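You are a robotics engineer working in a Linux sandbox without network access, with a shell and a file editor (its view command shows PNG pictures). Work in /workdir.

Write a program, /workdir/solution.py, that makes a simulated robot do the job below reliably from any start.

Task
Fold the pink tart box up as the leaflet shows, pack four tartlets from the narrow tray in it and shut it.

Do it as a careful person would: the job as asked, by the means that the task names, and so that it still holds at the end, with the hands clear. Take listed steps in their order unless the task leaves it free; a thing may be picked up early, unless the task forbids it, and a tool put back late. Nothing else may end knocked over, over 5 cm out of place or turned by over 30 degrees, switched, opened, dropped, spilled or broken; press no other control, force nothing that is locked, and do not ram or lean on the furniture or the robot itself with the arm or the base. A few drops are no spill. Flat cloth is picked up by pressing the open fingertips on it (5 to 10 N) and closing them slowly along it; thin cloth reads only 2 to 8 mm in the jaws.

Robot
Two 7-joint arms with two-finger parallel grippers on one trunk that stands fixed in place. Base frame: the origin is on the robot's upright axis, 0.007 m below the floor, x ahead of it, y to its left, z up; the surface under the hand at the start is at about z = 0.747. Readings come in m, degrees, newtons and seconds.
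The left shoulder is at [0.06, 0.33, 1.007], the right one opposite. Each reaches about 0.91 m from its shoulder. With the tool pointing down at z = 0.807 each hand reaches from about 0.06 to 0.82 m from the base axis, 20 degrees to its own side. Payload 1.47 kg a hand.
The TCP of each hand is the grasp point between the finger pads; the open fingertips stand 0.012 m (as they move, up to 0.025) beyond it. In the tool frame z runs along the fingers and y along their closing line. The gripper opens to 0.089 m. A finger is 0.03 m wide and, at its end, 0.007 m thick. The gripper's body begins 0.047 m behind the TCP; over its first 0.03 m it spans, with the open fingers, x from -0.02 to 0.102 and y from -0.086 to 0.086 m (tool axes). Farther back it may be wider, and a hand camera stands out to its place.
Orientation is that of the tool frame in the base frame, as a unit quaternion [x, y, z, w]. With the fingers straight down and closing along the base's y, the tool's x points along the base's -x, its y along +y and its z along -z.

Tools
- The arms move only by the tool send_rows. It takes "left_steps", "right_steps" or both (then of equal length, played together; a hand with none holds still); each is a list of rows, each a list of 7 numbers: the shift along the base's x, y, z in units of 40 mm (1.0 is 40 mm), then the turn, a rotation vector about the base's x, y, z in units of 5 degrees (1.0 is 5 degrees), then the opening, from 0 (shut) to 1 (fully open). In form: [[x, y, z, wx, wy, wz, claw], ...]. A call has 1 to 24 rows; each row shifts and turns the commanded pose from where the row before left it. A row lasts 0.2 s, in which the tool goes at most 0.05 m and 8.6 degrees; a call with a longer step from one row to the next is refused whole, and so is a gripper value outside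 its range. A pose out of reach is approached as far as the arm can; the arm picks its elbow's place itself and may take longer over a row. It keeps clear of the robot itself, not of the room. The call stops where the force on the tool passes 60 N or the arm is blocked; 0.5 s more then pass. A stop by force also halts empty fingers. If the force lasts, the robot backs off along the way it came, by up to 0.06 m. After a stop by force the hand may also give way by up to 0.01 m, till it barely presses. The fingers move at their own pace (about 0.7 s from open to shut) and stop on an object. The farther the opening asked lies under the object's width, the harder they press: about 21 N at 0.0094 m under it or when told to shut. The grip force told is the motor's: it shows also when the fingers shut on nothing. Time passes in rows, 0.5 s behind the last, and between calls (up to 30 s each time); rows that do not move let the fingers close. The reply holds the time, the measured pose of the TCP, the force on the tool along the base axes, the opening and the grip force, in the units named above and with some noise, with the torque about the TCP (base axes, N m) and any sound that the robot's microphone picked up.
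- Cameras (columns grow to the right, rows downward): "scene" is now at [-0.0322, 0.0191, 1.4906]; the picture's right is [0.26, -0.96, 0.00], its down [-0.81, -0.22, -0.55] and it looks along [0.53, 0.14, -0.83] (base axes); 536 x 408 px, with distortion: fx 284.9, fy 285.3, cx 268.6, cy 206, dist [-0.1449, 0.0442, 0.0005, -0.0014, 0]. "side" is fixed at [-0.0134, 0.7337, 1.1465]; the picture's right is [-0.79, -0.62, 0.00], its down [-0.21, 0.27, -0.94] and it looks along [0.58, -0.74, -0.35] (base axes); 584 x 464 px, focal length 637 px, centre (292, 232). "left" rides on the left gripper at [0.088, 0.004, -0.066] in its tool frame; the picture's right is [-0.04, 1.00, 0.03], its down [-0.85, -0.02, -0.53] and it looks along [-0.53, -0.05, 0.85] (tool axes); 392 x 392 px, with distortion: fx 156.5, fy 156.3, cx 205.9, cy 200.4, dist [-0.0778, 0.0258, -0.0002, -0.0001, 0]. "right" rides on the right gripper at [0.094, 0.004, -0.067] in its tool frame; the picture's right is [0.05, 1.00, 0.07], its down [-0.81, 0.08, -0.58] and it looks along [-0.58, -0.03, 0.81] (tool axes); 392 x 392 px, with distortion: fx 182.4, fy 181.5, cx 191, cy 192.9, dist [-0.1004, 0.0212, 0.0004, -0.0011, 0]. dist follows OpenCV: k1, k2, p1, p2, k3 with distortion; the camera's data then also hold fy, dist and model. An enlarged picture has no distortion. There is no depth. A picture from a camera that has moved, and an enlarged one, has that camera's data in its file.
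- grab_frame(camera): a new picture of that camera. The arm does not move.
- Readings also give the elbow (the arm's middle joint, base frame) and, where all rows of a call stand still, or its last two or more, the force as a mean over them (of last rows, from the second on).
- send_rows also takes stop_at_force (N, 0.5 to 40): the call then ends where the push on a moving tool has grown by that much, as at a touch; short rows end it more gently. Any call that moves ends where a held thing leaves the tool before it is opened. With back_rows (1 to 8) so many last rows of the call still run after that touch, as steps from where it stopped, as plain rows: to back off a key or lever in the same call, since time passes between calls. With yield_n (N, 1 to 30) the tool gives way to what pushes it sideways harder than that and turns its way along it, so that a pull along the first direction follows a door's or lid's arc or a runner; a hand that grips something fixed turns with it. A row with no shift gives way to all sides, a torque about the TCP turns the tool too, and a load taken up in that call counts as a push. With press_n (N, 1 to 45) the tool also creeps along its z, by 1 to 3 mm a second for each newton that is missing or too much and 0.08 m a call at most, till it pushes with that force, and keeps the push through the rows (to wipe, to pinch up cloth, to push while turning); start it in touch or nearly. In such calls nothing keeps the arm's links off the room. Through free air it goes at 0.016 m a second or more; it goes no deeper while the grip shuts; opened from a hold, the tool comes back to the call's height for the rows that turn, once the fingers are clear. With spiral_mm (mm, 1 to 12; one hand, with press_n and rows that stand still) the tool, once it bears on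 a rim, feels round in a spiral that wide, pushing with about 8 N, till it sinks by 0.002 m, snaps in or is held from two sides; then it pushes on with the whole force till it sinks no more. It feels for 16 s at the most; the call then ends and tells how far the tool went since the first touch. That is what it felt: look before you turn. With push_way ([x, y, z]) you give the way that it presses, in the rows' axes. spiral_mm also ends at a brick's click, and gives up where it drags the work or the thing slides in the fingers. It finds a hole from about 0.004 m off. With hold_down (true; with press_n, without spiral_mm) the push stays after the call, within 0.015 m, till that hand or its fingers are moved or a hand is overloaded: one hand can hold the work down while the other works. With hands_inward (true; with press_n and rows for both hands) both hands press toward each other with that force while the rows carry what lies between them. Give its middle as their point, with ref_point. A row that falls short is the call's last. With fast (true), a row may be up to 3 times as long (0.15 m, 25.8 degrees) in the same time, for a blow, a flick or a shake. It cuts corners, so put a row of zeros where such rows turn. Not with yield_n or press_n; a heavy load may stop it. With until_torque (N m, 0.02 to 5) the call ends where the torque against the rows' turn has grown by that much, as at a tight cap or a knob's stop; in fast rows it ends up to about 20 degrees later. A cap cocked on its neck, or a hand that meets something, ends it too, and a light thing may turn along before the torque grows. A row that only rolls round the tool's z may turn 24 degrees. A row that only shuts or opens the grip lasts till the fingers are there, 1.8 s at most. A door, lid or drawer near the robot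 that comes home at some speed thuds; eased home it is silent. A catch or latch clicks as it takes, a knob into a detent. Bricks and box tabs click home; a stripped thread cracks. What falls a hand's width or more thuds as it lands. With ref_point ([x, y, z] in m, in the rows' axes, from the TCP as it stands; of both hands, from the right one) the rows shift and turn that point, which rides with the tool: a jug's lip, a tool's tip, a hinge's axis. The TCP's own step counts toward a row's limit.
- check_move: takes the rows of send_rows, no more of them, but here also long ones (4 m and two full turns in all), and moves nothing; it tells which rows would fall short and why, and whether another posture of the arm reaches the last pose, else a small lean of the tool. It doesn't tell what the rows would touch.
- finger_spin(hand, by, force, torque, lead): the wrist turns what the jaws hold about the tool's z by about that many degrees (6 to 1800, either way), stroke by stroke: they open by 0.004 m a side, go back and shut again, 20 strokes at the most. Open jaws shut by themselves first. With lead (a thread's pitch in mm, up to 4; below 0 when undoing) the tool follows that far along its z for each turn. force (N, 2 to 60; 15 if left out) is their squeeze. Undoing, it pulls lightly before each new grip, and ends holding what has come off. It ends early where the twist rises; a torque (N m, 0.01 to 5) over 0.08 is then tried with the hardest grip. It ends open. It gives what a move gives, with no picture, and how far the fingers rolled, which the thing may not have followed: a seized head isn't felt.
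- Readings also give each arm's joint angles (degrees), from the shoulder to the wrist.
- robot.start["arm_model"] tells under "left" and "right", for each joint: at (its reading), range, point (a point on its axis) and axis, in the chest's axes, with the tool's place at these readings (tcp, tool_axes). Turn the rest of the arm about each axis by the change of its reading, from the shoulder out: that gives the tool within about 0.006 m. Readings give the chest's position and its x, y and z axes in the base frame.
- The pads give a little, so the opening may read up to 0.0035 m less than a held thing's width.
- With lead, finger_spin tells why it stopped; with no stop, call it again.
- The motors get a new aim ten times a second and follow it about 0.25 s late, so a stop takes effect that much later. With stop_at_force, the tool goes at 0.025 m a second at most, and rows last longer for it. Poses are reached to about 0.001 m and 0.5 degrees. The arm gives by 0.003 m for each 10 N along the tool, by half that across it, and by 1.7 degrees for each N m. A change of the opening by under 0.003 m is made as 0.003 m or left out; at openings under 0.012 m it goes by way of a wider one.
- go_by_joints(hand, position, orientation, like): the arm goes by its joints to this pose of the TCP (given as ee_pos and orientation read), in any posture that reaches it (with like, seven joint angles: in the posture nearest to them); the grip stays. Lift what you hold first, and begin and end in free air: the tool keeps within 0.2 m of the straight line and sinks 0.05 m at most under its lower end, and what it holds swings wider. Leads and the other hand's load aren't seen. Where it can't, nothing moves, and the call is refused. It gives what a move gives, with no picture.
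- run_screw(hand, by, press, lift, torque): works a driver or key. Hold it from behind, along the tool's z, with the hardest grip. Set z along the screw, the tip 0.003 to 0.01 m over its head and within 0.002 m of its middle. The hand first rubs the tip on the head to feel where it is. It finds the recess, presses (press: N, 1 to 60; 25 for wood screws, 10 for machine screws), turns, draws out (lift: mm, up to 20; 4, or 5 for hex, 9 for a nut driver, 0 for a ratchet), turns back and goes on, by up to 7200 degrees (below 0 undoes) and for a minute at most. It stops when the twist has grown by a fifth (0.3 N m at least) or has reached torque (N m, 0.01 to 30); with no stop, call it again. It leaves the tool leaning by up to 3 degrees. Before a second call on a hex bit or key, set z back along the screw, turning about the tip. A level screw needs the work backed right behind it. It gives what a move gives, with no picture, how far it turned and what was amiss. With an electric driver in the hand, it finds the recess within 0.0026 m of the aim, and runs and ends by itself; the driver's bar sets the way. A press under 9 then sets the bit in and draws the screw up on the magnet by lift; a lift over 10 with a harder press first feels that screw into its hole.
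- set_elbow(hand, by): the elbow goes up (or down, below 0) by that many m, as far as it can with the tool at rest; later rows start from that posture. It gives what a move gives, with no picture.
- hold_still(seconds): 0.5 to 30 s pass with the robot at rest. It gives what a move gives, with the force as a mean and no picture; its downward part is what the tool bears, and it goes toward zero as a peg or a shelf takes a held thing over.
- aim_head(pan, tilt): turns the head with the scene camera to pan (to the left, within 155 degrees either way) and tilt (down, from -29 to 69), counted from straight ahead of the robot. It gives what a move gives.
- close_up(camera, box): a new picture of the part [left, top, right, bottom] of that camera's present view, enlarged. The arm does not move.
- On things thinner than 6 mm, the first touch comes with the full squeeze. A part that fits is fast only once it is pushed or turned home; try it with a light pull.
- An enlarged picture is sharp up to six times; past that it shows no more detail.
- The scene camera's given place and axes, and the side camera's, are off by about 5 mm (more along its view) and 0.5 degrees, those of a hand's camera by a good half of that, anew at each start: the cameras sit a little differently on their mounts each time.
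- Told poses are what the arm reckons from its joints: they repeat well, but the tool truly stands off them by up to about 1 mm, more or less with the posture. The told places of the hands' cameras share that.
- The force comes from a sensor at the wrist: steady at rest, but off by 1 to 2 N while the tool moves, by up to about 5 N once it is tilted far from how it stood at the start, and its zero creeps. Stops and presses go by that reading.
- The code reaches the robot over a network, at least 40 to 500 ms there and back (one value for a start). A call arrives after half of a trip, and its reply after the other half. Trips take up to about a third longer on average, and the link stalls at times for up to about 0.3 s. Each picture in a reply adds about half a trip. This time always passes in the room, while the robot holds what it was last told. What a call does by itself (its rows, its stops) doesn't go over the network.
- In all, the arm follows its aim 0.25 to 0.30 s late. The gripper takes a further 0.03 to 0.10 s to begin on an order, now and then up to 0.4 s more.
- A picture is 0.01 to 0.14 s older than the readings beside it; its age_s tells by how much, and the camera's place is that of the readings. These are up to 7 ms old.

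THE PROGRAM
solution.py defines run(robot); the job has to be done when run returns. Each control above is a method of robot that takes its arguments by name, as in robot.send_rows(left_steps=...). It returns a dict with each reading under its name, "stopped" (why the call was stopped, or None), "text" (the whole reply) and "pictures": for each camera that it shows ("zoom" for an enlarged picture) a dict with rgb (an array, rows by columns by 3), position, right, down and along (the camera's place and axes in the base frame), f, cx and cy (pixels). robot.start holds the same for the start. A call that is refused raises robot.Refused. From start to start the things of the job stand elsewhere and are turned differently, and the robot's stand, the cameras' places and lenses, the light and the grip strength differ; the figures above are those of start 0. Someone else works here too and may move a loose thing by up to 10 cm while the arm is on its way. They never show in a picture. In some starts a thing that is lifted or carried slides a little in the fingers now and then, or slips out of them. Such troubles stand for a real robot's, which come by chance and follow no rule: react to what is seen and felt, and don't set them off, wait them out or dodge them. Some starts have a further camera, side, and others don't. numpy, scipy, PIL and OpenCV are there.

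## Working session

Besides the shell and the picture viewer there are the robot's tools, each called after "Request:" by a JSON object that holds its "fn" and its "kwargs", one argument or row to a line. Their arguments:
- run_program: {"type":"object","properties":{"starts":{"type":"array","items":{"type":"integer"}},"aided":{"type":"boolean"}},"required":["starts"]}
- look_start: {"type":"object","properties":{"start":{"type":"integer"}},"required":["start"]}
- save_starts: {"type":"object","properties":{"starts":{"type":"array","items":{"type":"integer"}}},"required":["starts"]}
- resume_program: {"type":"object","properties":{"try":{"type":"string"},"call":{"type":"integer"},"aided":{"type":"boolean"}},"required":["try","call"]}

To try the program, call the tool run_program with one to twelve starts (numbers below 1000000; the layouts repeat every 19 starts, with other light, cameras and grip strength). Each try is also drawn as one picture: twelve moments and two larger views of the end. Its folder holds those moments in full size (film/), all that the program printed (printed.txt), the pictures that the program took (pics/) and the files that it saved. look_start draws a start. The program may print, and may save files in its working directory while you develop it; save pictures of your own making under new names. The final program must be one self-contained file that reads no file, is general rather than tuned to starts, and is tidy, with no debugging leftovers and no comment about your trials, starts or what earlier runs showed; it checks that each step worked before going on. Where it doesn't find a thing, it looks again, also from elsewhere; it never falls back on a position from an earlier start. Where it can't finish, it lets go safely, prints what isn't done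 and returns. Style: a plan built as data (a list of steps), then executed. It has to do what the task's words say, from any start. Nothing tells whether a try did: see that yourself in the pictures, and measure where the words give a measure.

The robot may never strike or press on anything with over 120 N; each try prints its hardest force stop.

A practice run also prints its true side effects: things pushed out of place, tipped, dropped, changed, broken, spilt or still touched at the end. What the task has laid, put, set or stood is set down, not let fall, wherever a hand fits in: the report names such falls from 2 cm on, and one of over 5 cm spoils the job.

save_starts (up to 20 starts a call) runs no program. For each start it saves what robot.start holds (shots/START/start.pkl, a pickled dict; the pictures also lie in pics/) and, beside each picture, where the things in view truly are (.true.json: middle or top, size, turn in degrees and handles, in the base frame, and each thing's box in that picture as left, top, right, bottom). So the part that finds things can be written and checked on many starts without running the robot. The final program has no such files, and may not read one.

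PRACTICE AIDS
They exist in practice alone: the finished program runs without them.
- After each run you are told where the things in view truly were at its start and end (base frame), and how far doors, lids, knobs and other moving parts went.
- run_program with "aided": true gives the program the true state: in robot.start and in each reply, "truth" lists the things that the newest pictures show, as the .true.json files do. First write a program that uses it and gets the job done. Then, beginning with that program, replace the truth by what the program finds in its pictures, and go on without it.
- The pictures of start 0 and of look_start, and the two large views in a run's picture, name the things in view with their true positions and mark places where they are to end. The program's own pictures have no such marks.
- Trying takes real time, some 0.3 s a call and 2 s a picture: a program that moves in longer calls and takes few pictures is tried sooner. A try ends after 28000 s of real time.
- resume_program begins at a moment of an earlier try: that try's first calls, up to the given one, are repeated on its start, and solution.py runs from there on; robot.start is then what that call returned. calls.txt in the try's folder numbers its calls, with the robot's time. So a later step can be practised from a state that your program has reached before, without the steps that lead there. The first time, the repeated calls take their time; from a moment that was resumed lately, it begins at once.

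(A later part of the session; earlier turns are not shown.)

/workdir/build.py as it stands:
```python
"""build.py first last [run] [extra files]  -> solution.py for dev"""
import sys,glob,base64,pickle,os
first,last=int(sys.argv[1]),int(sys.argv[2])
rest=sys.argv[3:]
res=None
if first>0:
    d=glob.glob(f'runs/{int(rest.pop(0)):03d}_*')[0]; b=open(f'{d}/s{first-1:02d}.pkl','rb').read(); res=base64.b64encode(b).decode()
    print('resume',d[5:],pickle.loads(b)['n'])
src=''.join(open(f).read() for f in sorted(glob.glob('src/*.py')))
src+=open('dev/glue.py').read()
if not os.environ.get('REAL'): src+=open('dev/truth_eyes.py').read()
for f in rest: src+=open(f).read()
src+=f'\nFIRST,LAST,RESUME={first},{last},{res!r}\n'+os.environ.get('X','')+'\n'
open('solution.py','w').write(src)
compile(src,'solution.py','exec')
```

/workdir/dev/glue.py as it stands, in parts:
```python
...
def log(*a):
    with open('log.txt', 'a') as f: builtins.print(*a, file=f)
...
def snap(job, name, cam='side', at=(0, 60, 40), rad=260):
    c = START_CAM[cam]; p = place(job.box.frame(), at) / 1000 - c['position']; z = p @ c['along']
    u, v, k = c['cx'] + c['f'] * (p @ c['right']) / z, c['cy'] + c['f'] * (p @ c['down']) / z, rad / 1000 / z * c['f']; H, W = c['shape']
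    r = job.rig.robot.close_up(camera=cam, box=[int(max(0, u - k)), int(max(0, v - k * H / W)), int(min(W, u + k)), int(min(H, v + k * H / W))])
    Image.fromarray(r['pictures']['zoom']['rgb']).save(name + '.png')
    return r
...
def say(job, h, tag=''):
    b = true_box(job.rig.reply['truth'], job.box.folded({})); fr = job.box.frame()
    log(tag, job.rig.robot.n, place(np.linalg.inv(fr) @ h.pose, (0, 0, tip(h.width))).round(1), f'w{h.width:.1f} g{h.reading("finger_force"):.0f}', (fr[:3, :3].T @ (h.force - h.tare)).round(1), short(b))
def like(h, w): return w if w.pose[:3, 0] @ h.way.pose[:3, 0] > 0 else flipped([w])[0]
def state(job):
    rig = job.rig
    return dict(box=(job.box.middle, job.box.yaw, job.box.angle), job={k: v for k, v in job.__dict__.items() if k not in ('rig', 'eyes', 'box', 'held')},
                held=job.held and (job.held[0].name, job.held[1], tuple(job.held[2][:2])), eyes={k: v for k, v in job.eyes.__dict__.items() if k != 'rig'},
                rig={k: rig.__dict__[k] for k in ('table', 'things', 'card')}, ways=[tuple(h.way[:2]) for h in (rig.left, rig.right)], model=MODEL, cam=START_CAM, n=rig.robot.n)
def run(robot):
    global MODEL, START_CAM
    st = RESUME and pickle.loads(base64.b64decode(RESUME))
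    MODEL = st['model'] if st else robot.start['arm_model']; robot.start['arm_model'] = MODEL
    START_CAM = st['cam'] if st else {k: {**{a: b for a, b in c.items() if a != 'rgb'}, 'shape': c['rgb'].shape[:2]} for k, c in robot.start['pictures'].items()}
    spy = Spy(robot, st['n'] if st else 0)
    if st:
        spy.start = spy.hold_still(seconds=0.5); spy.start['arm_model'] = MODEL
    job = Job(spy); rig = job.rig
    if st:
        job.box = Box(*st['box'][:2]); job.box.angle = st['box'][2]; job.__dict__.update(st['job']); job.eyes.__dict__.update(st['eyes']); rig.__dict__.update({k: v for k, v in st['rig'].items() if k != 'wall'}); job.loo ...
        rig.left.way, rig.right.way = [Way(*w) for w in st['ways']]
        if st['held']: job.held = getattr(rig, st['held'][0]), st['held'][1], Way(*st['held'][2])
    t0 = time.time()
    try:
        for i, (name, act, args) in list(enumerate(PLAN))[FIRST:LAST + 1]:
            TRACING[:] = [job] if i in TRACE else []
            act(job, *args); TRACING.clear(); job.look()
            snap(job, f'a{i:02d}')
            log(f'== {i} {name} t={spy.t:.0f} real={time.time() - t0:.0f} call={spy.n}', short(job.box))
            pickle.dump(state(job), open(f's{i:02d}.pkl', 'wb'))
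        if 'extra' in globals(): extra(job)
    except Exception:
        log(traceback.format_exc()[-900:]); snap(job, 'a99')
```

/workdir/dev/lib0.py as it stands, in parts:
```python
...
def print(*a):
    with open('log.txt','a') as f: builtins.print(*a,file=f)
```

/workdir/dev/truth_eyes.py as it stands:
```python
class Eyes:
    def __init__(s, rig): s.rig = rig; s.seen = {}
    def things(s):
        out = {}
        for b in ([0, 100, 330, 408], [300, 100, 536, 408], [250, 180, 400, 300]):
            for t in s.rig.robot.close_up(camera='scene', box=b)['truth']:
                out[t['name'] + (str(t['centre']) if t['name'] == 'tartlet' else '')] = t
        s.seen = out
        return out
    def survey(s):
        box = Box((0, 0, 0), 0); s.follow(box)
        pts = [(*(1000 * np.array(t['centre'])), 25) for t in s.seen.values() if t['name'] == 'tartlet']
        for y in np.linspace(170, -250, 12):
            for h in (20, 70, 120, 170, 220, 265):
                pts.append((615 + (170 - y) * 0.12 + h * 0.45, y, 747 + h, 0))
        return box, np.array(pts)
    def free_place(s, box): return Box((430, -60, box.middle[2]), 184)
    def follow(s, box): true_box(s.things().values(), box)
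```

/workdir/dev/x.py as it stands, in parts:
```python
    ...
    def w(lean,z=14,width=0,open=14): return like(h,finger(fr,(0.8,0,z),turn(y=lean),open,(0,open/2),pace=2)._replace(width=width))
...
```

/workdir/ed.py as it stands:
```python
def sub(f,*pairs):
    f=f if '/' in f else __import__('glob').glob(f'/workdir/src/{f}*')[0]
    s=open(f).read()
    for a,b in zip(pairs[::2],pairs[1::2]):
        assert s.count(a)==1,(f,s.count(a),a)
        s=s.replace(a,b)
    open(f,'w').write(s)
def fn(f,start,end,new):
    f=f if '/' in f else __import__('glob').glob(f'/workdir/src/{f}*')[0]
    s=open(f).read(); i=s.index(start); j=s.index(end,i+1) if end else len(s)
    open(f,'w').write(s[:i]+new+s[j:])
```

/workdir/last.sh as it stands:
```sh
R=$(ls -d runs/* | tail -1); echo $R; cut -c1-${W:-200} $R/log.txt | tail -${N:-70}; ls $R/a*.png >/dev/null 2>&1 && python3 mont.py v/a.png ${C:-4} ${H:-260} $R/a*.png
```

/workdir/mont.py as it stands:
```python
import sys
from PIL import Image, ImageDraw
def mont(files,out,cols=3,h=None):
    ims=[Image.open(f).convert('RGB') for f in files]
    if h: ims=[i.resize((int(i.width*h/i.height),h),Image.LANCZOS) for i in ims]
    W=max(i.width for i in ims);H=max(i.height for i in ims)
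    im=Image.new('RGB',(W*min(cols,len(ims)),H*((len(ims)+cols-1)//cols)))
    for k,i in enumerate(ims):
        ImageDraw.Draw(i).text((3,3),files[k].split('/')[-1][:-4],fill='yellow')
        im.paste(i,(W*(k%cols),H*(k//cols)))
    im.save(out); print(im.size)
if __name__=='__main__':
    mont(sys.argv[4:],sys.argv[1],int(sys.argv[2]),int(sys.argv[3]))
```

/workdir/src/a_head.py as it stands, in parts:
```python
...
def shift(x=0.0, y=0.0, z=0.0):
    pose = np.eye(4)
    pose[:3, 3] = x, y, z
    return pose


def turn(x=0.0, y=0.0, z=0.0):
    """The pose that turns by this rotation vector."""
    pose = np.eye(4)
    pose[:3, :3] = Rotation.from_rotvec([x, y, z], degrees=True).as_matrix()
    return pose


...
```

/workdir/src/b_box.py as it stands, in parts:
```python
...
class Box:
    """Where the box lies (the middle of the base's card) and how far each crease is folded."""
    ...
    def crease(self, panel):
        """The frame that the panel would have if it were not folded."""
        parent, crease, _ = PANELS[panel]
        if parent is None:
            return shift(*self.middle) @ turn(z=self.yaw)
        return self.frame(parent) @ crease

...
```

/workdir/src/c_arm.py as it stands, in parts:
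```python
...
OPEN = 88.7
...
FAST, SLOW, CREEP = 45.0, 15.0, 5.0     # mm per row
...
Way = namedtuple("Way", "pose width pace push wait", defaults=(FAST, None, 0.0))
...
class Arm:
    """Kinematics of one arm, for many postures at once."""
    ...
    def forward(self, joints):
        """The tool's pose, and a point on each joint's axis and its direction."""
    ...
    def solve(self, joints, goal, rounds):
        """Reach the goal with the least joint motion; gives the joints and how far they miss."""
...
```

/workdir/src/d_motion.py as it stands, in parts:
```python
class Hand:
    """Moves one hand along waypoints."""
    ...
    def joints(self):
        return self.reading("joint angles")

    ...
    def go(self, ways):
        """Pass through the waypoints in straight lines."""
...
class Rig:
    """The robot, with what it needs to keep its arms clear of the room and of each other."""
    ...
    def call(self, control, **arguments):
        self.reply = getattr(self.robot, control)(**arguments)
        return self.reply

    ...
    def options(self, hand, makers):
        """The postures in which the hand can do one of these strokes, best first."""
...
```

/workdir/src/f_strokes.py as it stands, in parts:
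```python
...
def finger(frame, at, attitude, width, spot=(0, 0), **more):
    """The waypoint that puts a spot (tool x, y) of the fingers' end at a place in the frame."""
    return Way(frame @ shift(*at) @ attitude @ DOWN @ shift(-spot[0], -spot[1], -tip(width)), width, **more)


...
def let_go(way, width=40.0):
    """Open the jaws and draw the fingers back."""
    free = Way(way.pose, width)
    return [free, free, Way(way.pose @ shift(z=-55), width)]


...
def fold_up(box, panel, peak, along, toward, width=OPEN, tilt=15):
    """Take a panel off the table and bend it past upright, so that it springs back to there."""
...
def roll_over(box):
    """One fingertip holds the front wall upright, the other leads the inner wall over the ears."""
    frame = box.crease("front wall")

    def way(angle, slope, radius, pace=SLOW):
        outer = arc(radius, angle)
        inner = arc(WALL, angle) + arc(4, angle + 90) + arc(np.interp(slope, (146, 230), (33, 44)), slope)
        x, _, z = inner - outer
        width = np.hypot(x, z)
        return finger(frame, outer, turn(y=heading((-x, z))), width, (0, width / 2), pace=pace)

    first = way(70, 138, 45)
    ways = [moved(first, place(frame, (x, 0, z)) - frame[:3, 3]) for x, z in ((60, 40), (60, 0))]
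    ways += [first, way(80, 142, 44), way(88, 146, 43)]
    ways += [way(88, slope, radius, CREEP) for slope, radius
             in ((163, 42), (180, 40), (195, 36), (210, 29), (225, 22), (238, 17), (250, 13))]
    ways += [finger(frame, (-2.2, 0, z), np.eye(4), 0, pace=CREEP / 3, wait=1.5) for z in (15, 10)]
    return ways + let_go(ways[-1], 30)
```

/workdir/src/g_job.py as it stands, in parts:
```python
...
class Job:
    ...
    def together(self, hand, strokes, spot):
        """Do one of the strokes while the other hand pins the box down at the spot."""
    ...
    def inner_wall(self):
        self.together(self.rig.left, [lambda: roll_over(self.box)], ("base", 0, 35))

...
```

Request:
{"fn": "resume_program", "kwargs": {
  "try": "031_start0",
  "call": 187,
  "aided": true
}}

```text
start 0: the program ran to its end; ended at 273 s after 27 calls; force stops 0; side effects: party box is still touched; picture: runs/034_start0/film.png
truly, at the start (base frame, m): pink tart box middle [0.437, -0.048, 0.748], turned -161.0 degrees; tartlet middle [0.451, 0.305, 0.762], turned 161.0 degrees; pink tart box inside top [0.437, -0.049, 0.749], turned -161.0 degrees; tartlet middle [0.525, 0.272, 0.762], turned -20.0 degrees; tartlet middle [0.379, 0.278, 0.762], turned 145.0 degrees; tartlet middle [0.593, 0.288, 0.762], turned 19.0 degrees; pump barrel middle [0.347, 0.425, 0.771], turned -139.0 degrees; pink tart box left side middle [0.544, -0.011, 0.748], turned to -0.0 degrees (shut 90.0, open 0.0); pink tart box front wall middle [0.399, 0.062, 0.748], turned to -0.0 degrees (shut 90.0, open 0.0); seal ring middle [0.29, 0.365, 0.751], turned -45.0 degrees; pink tart box left front ear middle [0.506, 0.099, 0.748], turned to -0.0 degrees (shut 90.0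, open 0.0); plunger spring middle [0.455, 0.381, 0.759], turned -77.0 degrees; pink tart box wall top middle [0.389, 0.09, 0.748], turned to -0.0 degrees (shut 90.0, open 0.0); narrow tray middle [0.492, 0.284, 0.751], turned -95.0 degrees; pink tart box inner wall middle [0.38, 0.118, 0.748], turned to -0.0 degrees (shut 90.0, open 0.0); pink tart box right side middle [0.33, -0.085, 0.748], turned to -0.0 degrees (shut 90.0, open 0.0)
truly, at the end (base frame, m): pink tart box middle [0.428, -0.061, 0.748], turned -176.0 degrees; tartlet middle [0.451, 0.305, 0.762], turned 161.0 degrees; pink tart box inside top [0.429, -0.062, 0.749], turned -176.0 degrees; tartlet middle [0.525, 0.272, 0.762], turned -20.0 degrees; tartlet middle [0.379, 0.278, 0.762], turned 145.0 degrees; tartlet middle [0.593, 0.288, 0.762], turned 19.0 degrees; pink tart box front wall middle [0.422, 0.028, 0.775], turned to 89.6 degrees (shut 90.0, open 0.0); pink tart box inner wall middle [0.423, 0.023, 0.776], turned to 98.3 degrees (shut 90.0, open 0.0); pink tart box wall top middle [0.422, 0.026, 0.802], turned to 80.8 degrees (shut 90.0, open 0.0); pink tart box right front ear middle [0.366, 0.022, 0.774], turned to 89.6 degrees (shut 90.0, open 0.0); pink tart box left front ear middle [0.48, 0.03, 0.775], turned to 89.6 degrees (shut 90.0, open 0.0); pink tart box right side middle [0.343, -0.067, 0.775], turned to 90.1 degrees (shut 90.0, open 0.0); pink tart box right back ear middle [0.377, -0.155, 0.774], turned to 85.0 degrees (shut 90.0, open 0.0); pink tart box left side middle [0.515, -0.055, 0.775], turned to 88.9 degrees (shut 90.0, open 0.0); pink tart box left back ear middle [0.492, -0.147, 0.775], turned to 83.7 degrees (shut 90.0, open 0.0); pink tart box back wall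 middle [0.436, -0.178, 0.748], turned to 0.0 degrees (shut 90.0, open 0.0)
truly, parts that move: pink tart box left side turns from 90 (shut) to 0 (open) degrees: -0 at the start, -0 to 90.4 on the way, 88.9 at the end; pink tart box front wall turns from 90 (shut) to 0 (open) degrees: -0 at the start, -0 to 90.5 on the way, 89.6 at the end; pink tart box left front ear turns from 90 (shut) to 0 (open) degrees: -0 at the start, -0 to 91.5 on the way, 89.6 at the end; pink tart box wall top turns from 90 (shut) to 0 (open) degrees: -0 at the start, -0 to 102 on the way, 80.8 at the end; pink tart box inner wall turns from 90 (shut) to 0 (open) degrees: -0 at the start, -0 to 106.6 on the way, 98.3 at the end; pink tart box right side turns from 90 (shut) to 0 (open) degrees: -0 at the start, -0 to 90.3 on the way, 90.1 at the end; pink tart box right back ear turns from 90 (shut) to 0 (open) degrees: 85.2 at the start, 85 to 85.2 on the way, 85 at the end; pink tart box left back ear turns from 90 (shut) to 0 (open) degrees: 83.9 at the start, 83.7 to 83.9 on the way, 83.7 at the end
```

```bash
cd /workdir && H=300 C=3 bash last.sh | grep -v '^pairs\|^joints' | sed 's/\[42[^]]*\]//; s/nfe.*fbe=..//'
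```

```text
runs/034_start0
  STOP stopped in row 24 (left hand): the held thing left the tool; the commanded pose is now the measured one
 199 [ -0.7 -81.   15.2] w18.9 g1 [-0.4  0.5  3.2]  184.1 ns=90 fs=90  fw=90 wt=102 iw=59
squeeze 200 [ -0.8 -81.3  15.9] w18.4 g20 [ 1.4 -1.6  4.6]  184.1 ns=90 fs=90  fw=90 wt=102 iw=60
4 201 [ -1.  -82.6  16.3] w16.0 g14 [-0.3 -3.2  5.3]  184.1 ns=90 fs=90  fw=89 wt=93 iw=72
8 202 [ -0.9 -83.5  16.6] w13.6 g21 [-0.6 -3.5  5. ]  184.1 ns=90 fs=90  fw=89 wt=85 iw=84
12 203 [ -0.9 -83.9  16.9] w12.4 g21 [-1.8  0.7  3.7]  184.0 ns=90 fs=90  fw=89 wt=80 iw=92 bw=-1
16 204 [ -0.9 -83.8  17.2] w14.5 g21 [-0.7  3.2  5.4]  184.1 ns=90 fs=90  fw=89 wt=76 iw=93 bw=-2
20 205 [ -1.  -82.8  18.2] w16.8 g21 [-1.7  3.4  4.2]  184.1 ns=90 fs=90  fw=89 wt=72 iw=93 bw=-1
25 206 [ -0.6 -82.   19.3] w19.6 g21 [-0.9  3.4  5.4]  184.2 ns=90 fs=90  fw=89 wt=66 iw=94 bw=-1
10 207 [ -0.8 -82.5  17. ] w13.9 g21 [-0.  -4.3  6. ]  184.2 ns=90 fs=90  fw=89 wt=86 iw=83
0 208 [ -0.8 -82.5  17.1] w13.6 g20 [-0.6 -2.2  6. ]  184.1 ns=90 fs=89  fw=89 wt=84 iw=85
-5 209 [ -0.8 -82.7  16.9] w14.5 g21 [ 1.1 -4.8  7.8]  184.1 ns=90 fs=89  fw=90 wt=80 iw=90
-10 210 [ -1.5 -84.3  16.5] w18.0 g21 [ 1.4 -7.1  8.6]  184.1 ns=90 fs=89  fw=90 wt=79 iw=91
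0 211 [ -1.9 -83.3  16. ] w6.5 g7 [-2.1 -4.5  5. ]  183.9 ns=90 fs=89  fw=90 wt=74 iw=107
open 212 [ -0.4 -87.1  14.1] w19.6 g0 [-0.4  0.2  0. ]  183.9 ns=90 fs=89  fw=90 wt=81 iw=98
(300, 300)
```

```bash
cd /workdir
python3 - <<'EOF'
from ed import *
fn('f_','''    ways += [way(88, slope, radius, CREEP)''',None,'''    ways += [way(88, slope, radius, CREEP) for slope, radius
             in ((163, 42), (180, 40), (195, 36), (210, 30), (225, 25), (238, 21))]
    return ways + squeeze(box)


def squeeze(box):
    """Shut the jaws on the double wall and roll them, which lifts the tabs over into their slots."""
    def way(lean, apart, x, width=0.0, **more):
        pose = finger(box.crease("front wall"), (x, 0, 17), turn(y=lean), apart, (0, apart / 2)).pose
        return Way(pose, width, CREEP / 2, **more)

    return [way(-10, 30, 7.5, 30), way(-10, 25, 7.5), way(-7, 20, 5.5), way(-4, 14, 3.5), way(-1, 9, 1.5),
            way(2, 7, 0.8), way(0, 6, 0.8, wait=0.5), way(0, 6, 0.8, 30)]


''')
sub('g_','[lambda: roll_over(self.box)]','[lambda: (lambda w: w + let_go(w[-1], 30)[-1:])(roll_over(self.box))]')
EOF
X="TRACE=[9,10]" python3 build.py 9 10 31
```

```text
resume 031_start0 187
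```

Request:
{"fn": "resume_program", "kwargs": {
  "try": "031_start0",
  "call": 187,
  "aided": true
}}

```text
start 0: the program ran to its end; ended at 368 s after 122 calls; force stops 0; side effects: party box is still touched; picture: runs/035_start0/film.png
truly, at the start (base frame, m): pink tart box middle [0.437, -0.048, 0.748], turned -161.0 degrees; tartlet middle [0.451, 0.305, 0.762], turned 161.0 degrees; pink tart box inside top [0.437, -0.049, 0.749], turned -161.0 degrees; tartlet middle [0.525, 0.272, 0.762], turned -20.0 degrees; tartlet middle [0.379, 0.278, 0.762], turned 145.0 degrees; tartlet middle [0.593, 0.288, 0.762], turned 19.0 degrees; pump barrel middle [0.347, 0.425, 0.771], turned -139.0 degrees; pink tart box left side middle [0.544, -0.011, 0.748], turned to -0.0 degrees (shut 90.0, open 0.0); pink tart box front wall middle [0.399, 0.062, 0.748], turned to -0.0 degrees (shut 90.0, open 0.0); seal ring middle [0.29, 0.365, 0.751], turned -45.0 degrees; pink tart box left front ear middle [0.506, 0.099, 0.748], turned to -0.0 degrees (shut 90.0, open 0.0); plunger spring middle [0.455, 0.381, 0.759], turned -77.0 degrees; pink tart box wall top middle [0.389, 0.09, 0.748], turned to -0.0 degrees (shut 90.0, open 0.0); narrow tray middle [0.492, 0.284, 0.751], turned -95.0 degrees; pink tart box inner wall middle [0.38, 0.118, 0.748], turned to -0.0 degrees (shut 90.0, open 0.0); pink tart box right side middle [0.33, -0.085, 0.748], turned to -0.0 degrees (shut 90.0, open 0.0)
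truly, at the end (base frame, m): pink tart box middle [0.426, -0.058, 0.748], turned -176.0 degrees; tartlet middle [0.451, 0.305, 0.762], turned 161.0 degrees; pink tart box inside top [0.426, -0.059, 0.749], turned -176.0 degrees; tartlet middle [0.525, 0.272, 0.762], turned -20.0 degrees; tartlet middle [0.379, 0.278, 0.762], turned 145.0 degrees; tartlet middle [0.593, 0.288, 0.762], turned 19.0 degrees; pink tart box inner wall middle [0.42, 0.026, 0.777], turned to 104.7 degrees (shut 90.0, open 0.0); pink tart box front wall middle [0.42, 0.031, 0.775], turned to 89.6 degrees (shut 90.0, open 0.0); pink tart box wall top middle [0.42, 0.029, 0.803], turned to 73.2 degrees (shut 90.0, open 0.0); pink tart box lid flap middle [0.449, -0.377, 0.771], turned to 78.7 degrees (shut 90.0, open 0.0); pink tart box right front ear middle [0.363, 0.025, 0.775], turned to 89.6 degrees (shut 90.0, open 0.0); pink tart box right side middle [0.34, -0.064, 0.775], turned to 89.1 degrees (shut 90.0, open 0.0); pink tart box left front ear middle [0.477, 0.033, 0.775], turned to 89.6 degrees (shut 90.0, open 0.0); pink tart box left side middle [0.513, -0.052, 0.775], turned to 88.6 degrees (shut 90.0, open 0.0); pink tart box right back ear middle [0.375, -0.152, 0.775], turned to 85.2 degrees (shut 90.0, open 0.0); pink tart box left back ear middle [0.491, -0.144, 0.775], turned to 83.9 degrees (shut 90.0, open 0.0)
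truly, parts that move: pink tart box left side turns from 90 (shut) to 0 (open) degrees: -0 at the start, -0 to 90.4 on the way, 88.6 at the end; pink tart box front wall turns from 90 (shut) to 0 (open) degrees: -0 at the start, -0 to 90.7 on the way, 89.6 at the end; pink tart box left front ear turns from 90 (shut) to 0 (open) degrees: -0 at the start, -0 to 100.3 on the way, 89.6 at the end; pink tart box wall top turns from 90 (shut) to 0 (open) degrees: -0 at the start, -0 to 102.2 on the way, 73.2 at the end; pink tart box inner wall turns from 90 (shut) to 0 (open) degrees: -0 at the start, -0 to 108.4 on the way, 104.7 at the end; pink tart box right side turns from 90 (shut) to 0 (open) degrees: -0 at the start, -0 to 90.4 on the way, 89.1 at the end; pink tart box right back ear turns from 90 (shut) to 0 (open) degrees: 85.2 at the start, 85.2 to 89.1 on the way, 85.2 at the end; pink tart box left back ear turns from 90 (shut) to 0 (open) degrees: 83.9 at the start, 83.9 to 87.5 on the way, 83.9 at the end
```

```bash
cd /workdir && N=200 H=300 C=3 bash last.sh | grep -v '^pairs\|^joints' | sed 's/nfe.*fbe=..//; s/  */ /g' | awk 'NR>11 && NR<25 || NR>50 && NR%2==0 || /==/'
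```

```text
 207 l [ -0. -78. 23.] w28 [ 1.3 -3.1 6.2] [427.6 -57.2 747.2] 184.1 ns=90 fs=90 fw=90 wt=102 iw=45
 208 l [ 0. -82. 15.] w31 [0.1 1.7 0.7] [427.6 -57.3 747.2] 184.1 ns=90 fs=90 fw=90 wt=102 iw=54
 209 l [ -0. -87. 15.] w16 [ 3.8 -7.7 4.6] [427.8 -57.6 747.2] 184.0 ns=90 fs=90 fw=90 wt=74 iw=100
 210 l [ -0. -89. 15.] w10 [ 2. -7.2 1.3] [427.9 -57.8 747.3] 183.9 ns=90 fs=90 fw=90 wt=73 iw=107
 211 l [ -0. -87. 16.] w8 [-0.8 -3.4 -0.5] [427.9 -57.9 747.3] 183.9 ns=90 fs=90 fw=90 wt=72 iw=108
 212 l [ -0. -87. 16.] w6 [-0.4 -2.7 -1.5] [428. -57.9 747.3] 183.9 ns=90 fs=90 fw=90 wt=72 iw=108
 213 l [ -0. -87. 16.] w7 [-1.9 0.8 -3. ] [428. -57.9 747.3] 183.9 ns=90 fs=90 fw=90 wt=72 iw=108
 214 l [ -0. -87. 16.] w6 [-2.1 0.6 -3.9] [428. -57.9 747.3] 183.9 ns=90 fs=90 fw=90 wt=73 iw=108
 216 l [ -1. -87. 18.] w30 [0. 0. 0.3] [428.1 -57.8 747.3] 183.9 ns=90 fs=90 fw=90 wt=73 iw=106
 217 l [ -0. -86. 73.] w30 [-0.1 -0.1 0.1] [428.1 -57.8 747.3] 183.9 ns=90 fs=90 fw=90 wt=73 iw=106
== 9 inner wall t=273 real=46 call=221 [428.1 -57.8 747.3] 183.9 ns=90 fs=90 fw=90 wt=73 iw=106
 237 r [ 3. 346. 89.] w50 [ 0.1 -0. 0. ] [425.9 -58.5 747.5] 184.1 ns=90 fs=90 fw=90 wt=73 iw=106
 238 r [ 3. 346. 15.] w50 [-0.2 0. 0. ] [425.7 -58.5 747.5] 184.1 ns=90 fs=90 fw=90 wt=73 iw=106
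 267 r [ 1. 306. 26.] w21 [0.3 1.4 0.5] [425.8 -58.4 747.4] 184.0 ns=90 fs=90 fw=90 wt=73 iw=105 f=90
 269 r [ 1. 312. 69.] w2 [-0.1 2.7 0.5] [425.8 -57.7 750.3] 184.0 ns=90 fs=90 fw=90 wt=73 iw=105 l=8 f=74
 271 r [ 1. 278. 148.] w2 [-1.4 1.2 0. ] [425.5 -53.2 758.2] 184.0 ns=90 fs=90 fw=90 wt=73 iw=105 l=17 f=51
 273 r [ 1. 216. 211.] w2 [-1.6 -0.4 -0.4] [425.2 -47.4 765.2] 184.0 ns=89 fs=89 fw=90 wt=73 iw=105 f=32
 275 r [ 1. 137. 245.] w2 [ 2.1 0.4 -0.3] [425.6 -55.1 748.2] 183.9 ns=89 fs=89 fw=90 wt=73 iw=105 bw=69 f=14
 278 r [ 0. 137. 246.] w2 [ 2.3 -0.4 -1.9] [425.7 -55.6 748.1] 184.0 ns=89 fs=89 fw=90 wt=73 iw=105 bw=70 f=15
 280 r [ -0. 217. 211.] w2 [-1. 0.4 0.9] [425.4 -47.8 765. ] 184.2 ns=89 fs=89 fw=90 wt=73 iw=105 f=36
 282 r [ -0. 278. 150.] w2 [-0.7 1.5 1. ] [425.8 -52.5 762.3] 184.3 ns=89 fs=89 fw=90 wt=73 iw=105 l=8 f=57
 284 r [ -1. 311. 69.] w2 [0.3 3. 0.5] [426.2 -57.7 750.9] 184.2 ns=89 fs=89 fw=90 wt=73 iw=105 l=6 f=79
 286 r [ -0. 313. 27.] w2 [-0.8 4.3 0.6] [426.2 -58.4 747.4] 184.1 ns=89 fs=89 fw=90 wt=73 iw=105 f=96
 288 r [ -0. 308. 25.] w2 [-1.2 3.8 0.6] [426.2 -58.4 747.4] 184.2 ns=89 fs=89 fw=90 wt=73 iw=105 f=108
 290 r [ -0. 303. 23.] w2 [-1.7 3.7 0.4] [426.2 -58.4 747.4] 184.1 ns=89 fs=89 fw=90 wt=73 iw=105 f=119
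 292 r [ -0. 299. 20.] w2 [-1.9 3.8 1. ] [426.3 -58.4 747.4] 184.2 ns=89 fs=89 fw=90 wt=73 iw=105 f=130
 295 r [ 0. 299. 21.] w2 [-0.7 3.8 0.5] [426.3 -58.4 747.5] 184.1 ns=89 fs=89 fw=90 wt=73 iw=105 f=129
 297 r [ 0. 304. 24.] w2 [-0.1 3.8 1.1] [426.2 -58.3 747.4] 184.1 ns=89 fs=89 fw=90 wt=73 iw=105 f=116
 299 r [ 0. 310. 26.] w2 [0.8 3.3 0.5] [426.2 -58.3 747.4] 184.1 ns=89 fs=89 fw=90 wt=73 iw=105 f=103
 301 r [ -0. 316. 27.] w2 [1.2 2.8 1.7] [426.2 -58.2 747.4] 184.1 ns=89 fs=89 fw=90 wt=73 iw=105 f=90
 303 r [ 0. 319. 27.] w40 [ 0.1 -0.3 0.3] [426.2 -58.2 747.4] 184.1 ns=89 fs=89 fw=90 wt=73 iw=105 f=79
 305 r [ 1. 325. 81.] w40 [0.1 0.1 0.1] [426.2 -58.2 747.4] 184.1 ns=89 fs=89 fw=90 wt=73 iw=105 f=79
== 10 back wall t=367 real=160 call=309 [426.2 -58.2 747.4] 184.1 ns=89 fs=89 fw=90 wt=73 iw=105 f=79
(754, 300)
```

```bash
cd /workdir && cat > dev/x.py <<'EOF'
def extra(job):
    h=job.rig.left
    job.together(h,[lambda: roll_over(job.box)[:-1]],("base",0,35))
    fr=job.box.crease("front wall")
    snap(job,'b','side',(0,-85,25),110)
    say(job,h)
    def w(z,width=0,**k): return like(h,finger(fr,(-2.2,0,z),np.eye(4),6,pace=3,**k)._replace(width=width))
    for z in (12,8,5): h.go([w(z)]); say(job,h,z)
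    h.go([w(5,9)]*2); say(job,h,'open')
    h.go([w(8,25)]*2); say(job,h,'open')
    h.go([w(70,25)._replace(pace=20),w(70,0),w(58,0)]); say(job,h,'up')
    for z in (54,50,46): h.go([w(z)]); say(job,h,z)
    job.rig.call('hold_still',seconds=4); say(job,h,'held')
    h.go([w(70)]); say(job,h,'up')
    job.rig.call('hold_still',seconds=4); say(job,h,'later')
    log(job.rig.reply['text'][:600]); log(list(job.rig.reply))
    pickle.dump(state(job), open('s09.pkl', 'wb'))
EOF
python3 build.py 9 8 31 dev/x.py
```

```text
resume 031_start0 187
```

Request:
{"fn": "resume_program", "kwargs": {
  "try": "031_start0",
  "call": 187,
  "aided": true
}}

```text
start 0: the program ran to its end; ended at 283 s after 25 calls; force stops 0; side effects: party box is still touched; picture: runs/036_start0/film.png
truly, at the start (base frame, m): pink tart box middle [0.437, -0.048, 0.748], turned -161.0 degrees; tartlet middle [0.451, 0.305, 0.762], turned 161.0 degrees; pink tart box inside top [0.437, -0.049, 0.749], turned -161.0 degrees; tartlet middle [0.525, 0.272, 0.762], turned -20.0 degrees; tartlet middle [0.379, 0.278, 0.762], turned 145.0 degrees; tartlet middle [0.593, 0.288, 0.762], turned 19.0 degrees; pump barrel middle [0.347, 0.425, 0.771], turned -139.0 degrees; pink tart box left side middle [0.544, -0.011, 0.748], turned to -0.0 degrees (shut 90.0, open 0.0); pink tart box front wall middle [0.399, 0.062, 0.748], turned to -0.0 degrees (shut 90.0, open 0.0); seal ring middle [0.29, 0.365, 0.751], turned -45.0 degrees; pink tart box left front ear middle [0.506, 0.099, 0.748], turned to -0.0 degrees (shut 90.0, open 0.0); plunger spring middle [0.455, 0.381, 0.759], turned -77.0 degrees; pink tart box wall top middle [0.389, 0.09, 0.748], turned to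 -0.0 degrees (shut 90.0, open 0.0); narrow tray middle [0.492, 0.284, 0.751], turned -95.0 degrees; pink tart box inner wall middle [0.38, 0.118, 0.748], turned to -0.0 degrees (shut 90.0, open 0.0); pink tart box right side middle [0.33, -0.085, 0.748], turned to -0.0 degrees (shut 90.0, open 0.0)
truly, at the end (base frame, m): pink tart box middle [0.428, -0.058, 0.748], turned -176.0 degrees; tartlet middle [0.451, 0.305, 0.762], turned 161.0 degrees; pink tart box inside top [0.428, -0.059, 0.749], turned -176.0 degrees; tartlet middle [0.525, 0.272, 0.762], turned -20.0 degrees; tartlet middle [0.379, 0.278, 0.762], turned 145.0 degrees; tartlet middle [0.593, 0.288, 0.762], turned 19.0 degrees; pink tart box wall top middle [0.422, 0.03, 0.802], turned to 87.6 degrees (shut 90.0, open 0.0); pink tart box inner wall middle [0.422, 0.027, 0.775], turned to 91.6 degrees (shut 90.0, open 0.0); pink tart box front wall middle [0.422, 0.032, 0.775], turned to 89.5 degrees (shut 90.0, open 0.0); pink tart box right back ear middle [0.377, -0.151, 0.774], turned to 85.2 degrees (shut 90.0, open 0.0); pink tart box right front ear middle [0.365, 0.026, 0.774], turned to 89.6 degrees (shut 90.0, open 0.0); pink tart box right side middle [0.342, -0.064, 0.775], turned to 90.2 degrees (shut 90.0, open 0.0); pink tart box left front ear middle [0.478, 0.034, 0.775], turned to 89.6 degrees (shut 90.0, open 0.0); pink tart box left back ear middle [0.492, -0.144, 0.775], turned to 83.9 degrees (shut 90.0, open 0.0); pink tart box left side middle [0.514, -0.051, 0.775], turned to 89.9 degrees (shut 90.0, open 0.0); pink tart box back wall middle [0.436, -0.174, 0.748], turned to 0.0 degrees (shut 90.0, open 0.0)
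truly, parts that move: pink tart box left side turns from 90 (shut) to 0 (open) degrees: -0 at the start, -0 to 90.2 on the way, 89.9 at the end; pink tart box front wall turns from 90 (shut) to 0 (open) degrees: -0 at the start, -0 to 90.5 on the way, 89.5 at the end; pink tart box left front ear turns from 90 (shut) to 0 (open) degrees: -0 at the start, -0 to 91.7 on the way, 89.6 at the end; pink tart box wall top turns from 90 (shut) to 0 (open) degrees: -0 at the start, -0 to 99.7 on the way, 87.6 at the end; pink tart box inner wall turns from 90 (shut) to 0 (open) degrees: -0 at the start, -0 to 104.8 on the way, 91.6 at the end; pink tart box right side turns from 90 (shut) to 0 (open) degrees: -0 at the start, -0 to 90.3 on the way, 90.2 at the end; pink tart box right back ear turns from 90 (shut) to 0 (open) degrees: 85.2 at the start, 85.2 to 85.2 on the way, 85.2 at the end; pink tart box left back ear turns from 90 (shut) to 0 (open) degrees: 83.9 at the start, 83.9 to 83.9 on the way, 83.9 at the end
```

```bash
cd /workdir && W=400 bash last.sh | grep -v '^pairs\|^joints' | sed 's/\[42[^]]*\]//; s/nfe.*fbe=..//'
```

```text
runs/036_start0
 200 [ -0.2 -87.4  16.7] w6.5 g7 [-1.  -2.1  0.3]  184.1 ns=90 fs=90  fw=90 wt=76 iw=105
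12 201 [ -0.2 -87.2  16.3] w6.5 g7 [ 2.5 -5.6 10.1]  184.1 ns=90 fs=90  fw=90 wt=79 iw=101
  ! 202 heard: click, click
8 202 [ -0.5 -87.3  14.7] w6.5 g8 [ 3.3 -5.6 13.7]  184.1 ns=90 fs=90  fw=90 wt=88 iw=93
5 203 [ -1.  -87.1  12.7] w6.5 g21 [ 2.9 -6.8 16.3]  184.1 ns=90 fs=90  fw=90 wt=88 iw=93
open 204 [ -0.6 -87.3  12.9] w9.2 g0 [-0.1  0.1  0.2]  184.1 ns=90 fs=90  fw=90 wt=88 iw=92
open 205 [ -0.4 -86.6   7.9] w24.8 g0 [-0.1 -0.1  0. ]  184.1 ns=90 fs=90  fw=90 wt=88 iw=92
up 206 [  0.  -87.1  57.7] w0.0 g16 [-0.1 -0.2 -0.1]  184.1 ns=90 fs=90  fw=90 wt=88 iw=92
54 207 [  0.1 -86.9  55. ] w0.0 g16 [ 0.1 -0.6  0.5]  184.1 ns=90 fs=90  fw=90 wt=88 iw=92
50 208 [  0.3 -85.9  54.5] w0.0 g15 [ 3.4 -1.3  9.7]  184.1 ns=90 fs=90  fw=90 wt=88 iw=92
46 209 [  0.2 -85.8  54.3] w0.0 g15 [ 6.1 -3.5 15.7]  184.1 ns=90 fs=90  fw=90 wt=88 iw=92
held 210 [  0.1 -85.8  54.3] w0.0 g15 [ 5.9 -3.4 15.4]  184.1 ns=90 fs=90  fw=90 wt=88 iw=92
up 211 [  0.3 -87.1  70.2] w0.0 g15 [-0.1 -0.1 -0.3]  184.1 ns=90 fs=90  fw=90 wt=88 iw=92
later 212 [  0.5 -87.1  69.9] w0.0 g16 [-0.1 -0.1 -0.3]  184.1 ns=90 fs=90  fw=90 wt=88 iw=92
t: 282.7
left_ee_pos: [0.4208, 0.0293, 0.8423]
left_orientation: [0.999, 0.035, 0.002, 0.0]
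left_ft_force: [0.4, 0.6, 0.0]
left_mean force: [0.54, 0.54, 0.06]
left_wrist_torque: [-0.09, 0.05, -0.01]
left_gripper_width: 0.0
left_finger_force: 15.6
left_joint angles: [45.1, 10.1, -5.3, 126.8, 1.2, 42.9, 43.0]
left_elbow: [0.136, 0.2599, 1.2861]
right_ee_pos: [0.4287, -0.0816, 0.7644]
right_orientation: [0.72, -0.672, -0.124, -0.123]
right_ft_force: [-1.4, -0.8, 23.0]
right_mean force: [-1.43, -0.84, 23.13]
right_wrist_torque: [-0.21, 0.12, 0.04]
right_gripper_width: 0.0896
right_finger_force: 0.
['stopped', 'text', 't', 'left_ee_pos', 'left_orientation', 'left_ft_force', 'left_mean force', 'left_wrist_torque', 'left_gripper_width', 'left_finger_force', 'left_joint angles', 'left_elbow', 'right_ee_pos', 'right_orientation', 'right_ft_force', 'right_mean force', 'right_wrist_torque', 'right_gripper_width', 'right_finger_force', 'right_joint angles', 'right_elbow', 'chest position', 'chest a
```

```bash
cd /workdir
python3 - <<'EOF'
from ed import *
fn('f_','def squeeze(',None,'''def squeeze(box):
    """Shut the jaws on the double wall; rolling them lifts the tabs over, pushing down seats them."""
    def way(lean, apart, x, z=17, width=0.0, **more):
        pose = finger(box.crease("front wall"), (x, 0, z), turn(y=lean), apart, (0, apart / 2)).pose
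        return Way(pose, width, CREEP / 2, **more)

    ways = [way(-10, 30, 7.5, width=30), way(-10, 25, 7.5), way(-7, 20, 5.5), way(-4, 14, 3.5),
            way(-1, 9, 1.5), way(2, 7, 0.8), way(0, 6, 0.8), way(0, 6, 0.8, 4, wait=0.5),
            way(0, 6, 0.8, 5, 10), way(0, 6, 0.8, 10, 20)]
    return ways + let_go(ways[-1], 30)


''')
sub('f_','shift(z=-55)','shift(z=-65)')
sub('g_','[lambda: (lambda w: w + let_go(w[-1], 30)[-1:])(roll_over(self.box))]','[lambda: roll_over(self.box)]')
EOF
cat > dev/off.py <<'EOF'
"""offline helpers: exec the sources with a kinematic fake robot"""
import glob, pickle, builtins, time
exec(''.join(open(f).read() for f in sorted(glob.glob('/workdir/src/*.py'))))
np.set_printoptions(precision=1, suppress=True, linewidth=200)
log = print
class Fake:
    Refused = RuntimeError
    def __init__(s, n=0):
        s.start = pickle.load(open(f'/workdir/shots/{n}/start.pkl', 'rb')); s.r = dict(s.start); s.t = 0; s.trail = []
        s.arm = {h: Arm(s.start['arm_model'][h], np.round(s.start['chest position'], 3)) for h in ('left', 'right')}
    def put(s, h, q):
        T = s.arm[h].forward(q[None])[0][0]
        s.r = dict(s.r, stopped=None, text='', **{h + '_joint angles': q, h + '_ee_pos': T[:3, 3] / 1000, h + '_orientation': Rotation.from_matrix(T[:3, :3]).as_quat()})
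    def send_rows(s, **kw):
        for h in ('left', 'right'):
            for row in kw.get(h + '_steps', []):
                q = np.array(s.r[h + '_joint angles'], float); T = s.arm[h].forward(q[None])[0][0]
                G = turn(*5 * np.array(row[3:6])) @ T; G[:3, 3] = T[:3, 3] + 40 * np.array(row[:3])
                s.put(h, s.arm[h].solve(q[None], G, 20)[0][0]); s.r[h + '_gripper_width'] = row[6] * OPEN / 1000; s.t += .2
        return s.r
    def go_by_joints(s, hand, like, **kw): s.put(hand, np.array(like)); s.t += 2.5; return s.r
    def hold_still(s, seconds): s.t += seconds; return s.r
Hand.feel = lambda self, push: None
EOF
cat > /tmp/t.py <<'EOF'
exec(open('/workdir/dev/off.py').read())
rig=Rig(Fake()); rig.table=747
import sys
for name,mk in (('near wing',lambda b,t:fold_up(b,'near wing',157,143,1,OPEN,t)),('near wing-',lambda b,t:fold_up(b,'near wing',157,120,-1,OPEN,t)),('far wing',lambda b,t:fold_up(b,'far wing',157,-143,-1,OPEN,t)),('near side',lambda b,t:fold_up(b,'near side',157,50,1,OPEN,t))):
  for x in (380,430,480,530):
    o=[]
    for y in (-60,-160):
      b=Box((x,y,748),180); op=rig.options(rig.right,[lambda t=t: mk(b,t) for t in (15,5)])
      o.append((len(op),op and (round(float(op[0].cost),1),op[0].make.__defaults__,op[0].flip,op[0].joints.round())))
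    print(name,x,*o)
print(np.array(rig.reply['arm_model']['right']['range']).tolist())
EOF
python3 /tmp/t.py
```

```text
near wing 380 (1, (6.9, (5,), False, array([   7.,   -6.,  -24.,  147., -164.,  -42., -129.]))) (0, [])
near wing 430 (0, []) (2, (6.4, (5,), True, array([ -36.,  -21.,    9.,  158.,   21.,   49., -141.])))
near wing 480 (9, (5.1, (5,), True, array([ -12.,  -17.,    5.,  156.,   22.,   43., -122.]))) (6, (4.6, (5,), True, array([ -20.,  -11.,   -4.,  150.,   17.,   46., -135.])))
near wing 530 (20, (3.1, (5,), True, array([   3.,   -7.,   -8.,  147.,   19.,   41., -119.]))) (9, (2.8, (5,), True, array([  -7.,   -3.,  -14.,  141.,   18.,   46., -132.])))
near wing- 380 (0, []) (0, [])
near wing- 430 (2, (7.8, (15,), True, array([ -90.,  -26.,   87.,  138., -161.,  -43.,   82.]))) (1, (9.4, (5,), True, array([-110.,  -19.,   90.,  136., -168.,  -38.,   70.])))
near wing- 480 (11, (5.2, (5,), True, array([ 12., -17.,  -8., 156., -24.,  42., -59.]))) (14, (5.1, (5,), True, array([ -2., -16., -13., 156., -27.,  38., -74.])))
near wing- 530 (22, (3.3, (5,), True, array([  2.,  -7.,   2., 147., -20.,  41., -62.]))) (21, (3.1, (5,), True, array([-16.,  -6.,   4., 147., -21.,  37., -77.])))
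far wing 380 (18, (3.5, (15,), False, array([ -5.,   2.,  -1., 135.,  18.,  47., -99.]))) (8, (2.6, (15,), False, array([ -13.,    6.,   -6.,  130.,   16.,   52., -111.])))
far wing 430 (20, (1.4, (15,), False, array([   6.,   11.,  -11.,  125.,   20.,   50., -100.]))) (6, (1.4, (5,), False, array([  -6.,   14.,  -12.,  119.,   19.,   54., -110.])))
far wing 480 (16, (0.3, (15,), False, array([ -2.,  19.,  -2., 113.,  18.,  53., -97.]))) (10, (1.4, (5,), False, array([  -1.,   23.,  -16.,  108.,   22.,   58., -110.])))
far wing 530 (16, (0.3, (15,), False, array([  2.,  28.,  -8., 100.,  20.,  58., -98.]))) (6, (1.4, (5,), False, array([  -2.,   31.,  -15.,   94.,   23.,   63., -108.])))
near side 380 (1, (6.3, (5,), False, array([  57.,    1.,  -20.,  136., -162.,  -34.,  -76.]))) (2, (6.8, (5,), False, array([  41.,   -8.,  -23.,  147., -164.,  -36.,  -93.])))
near side 430 (15, (4.4, (5,), False, array([  84.,   13.,  -59.,  130., -144.,  -41.,  -99.]))) (2, (5.7, (5,), False, array([  74.,    2.,  -62.,  138., -156.,  -39., -105.])))
near side 480 (18, (3.7, (5,), True, array([ 32.,  -8.,   3., 150.,  20.,  30., -82.]))) (11, (4.9, (5,), False, array([  57.,   14.,  -52.,  129., -145.,  -44., -118.])))
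near side 530 (25, (1.9, (5,), True, array([ 39.,  -0.,  -9., 141.,  20.,  32., -85.]))) (24, (3.3, (5,), True, array([ 17.,  -7.,  -1., 148.,  21.,  35., -99.])))
[[-175.0, 175.0], [-116.0, 118.0], [-175.0, 175.0], [-3.0, 181.0], [-175.0, 175.0], [-95.0, 178.0], [-175.0, 175.0]]
```

```bash
cd /workdir && ls v runs/002_start0 runs/002_start0/pics | head -60; python3 -c "
import json
for t in json.load(open([f for f in __import__('glob').glob('shots/0/**/*scene.true.json',recursive=True)][0])):
    if 'tart' in t['name'] and ('inside' in t['name'] or 'lid' in t['name'] or 'back w' in t['name'] or 'tartlet' in t['name']): print(str(t)[:420])
" | head -8
```

```text
runs/002_start0:
calls.txt
film
film.png
pics
printed.txt
solution.py

runs/002_start0/pics:
000_left.json
000_left.png
000_right.json
000_right.png
000_scene.json
000_scene.png
000_side.json
000_side.png
003_scene.json
003_scene.png
004_zoom.json
004_zoom.png
005_zoom.json
005_zoom.png
006_zoom.json
006_zoom.png
007_zoom.json
007_zoom.png
008_zoom.json
008_zoom.png
009_zoom.json
009_zoom.png

v:
a.png
all0.png
all1.png
b.png
c.png
layouts.pngTraceback (most recent call last):
  File "<string>", line 4, in <module>
    if 'tart' in t['name'] and ('inside' in t['name'] or 'lid' in t['name'] or 'back w' in t['name'] or 'tartlet' in t['name']): print(str(t)[:420])
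                 ~^^^^^^^^
TypeError: string indices must be integers, not 'str'
```

```bash
cd /workdir && cat runs/002_start0/calls.txt | cut -c1-100 | head -12; cat tr.py | head -30; python3 mont.py v/b.png 1 560 runs/002_start0/pics/004_zoom.png
```

```text
1 2.4 s send_rows
2 3.7 s aim_head
3 3.9 s grab_frame
4 4.1 s close_up
5 4.3 s close_up
6 4.5 s close_up
7 4.8 s close_up
8 5.0 s close_up
9 5.3 s close_up
import json,glob,sys
def truth(s):
    d={}
    for f in glob.glob(f'shots/{s}/pics/*.true.json'):
        for t in json.load(open(f))['things']:
            k=t['name']+str(t.get('centre',t.get('top')))
            t=dict(t); t.pop('box',None); d[k]=t
    return sorted(d.values(),key=lambda t:t['name'])
if __name__=='__main__':
    for s in sys.argv[1:]:
        print('---',s)
        for t in truth(s): print(t)
(704, 560)
```

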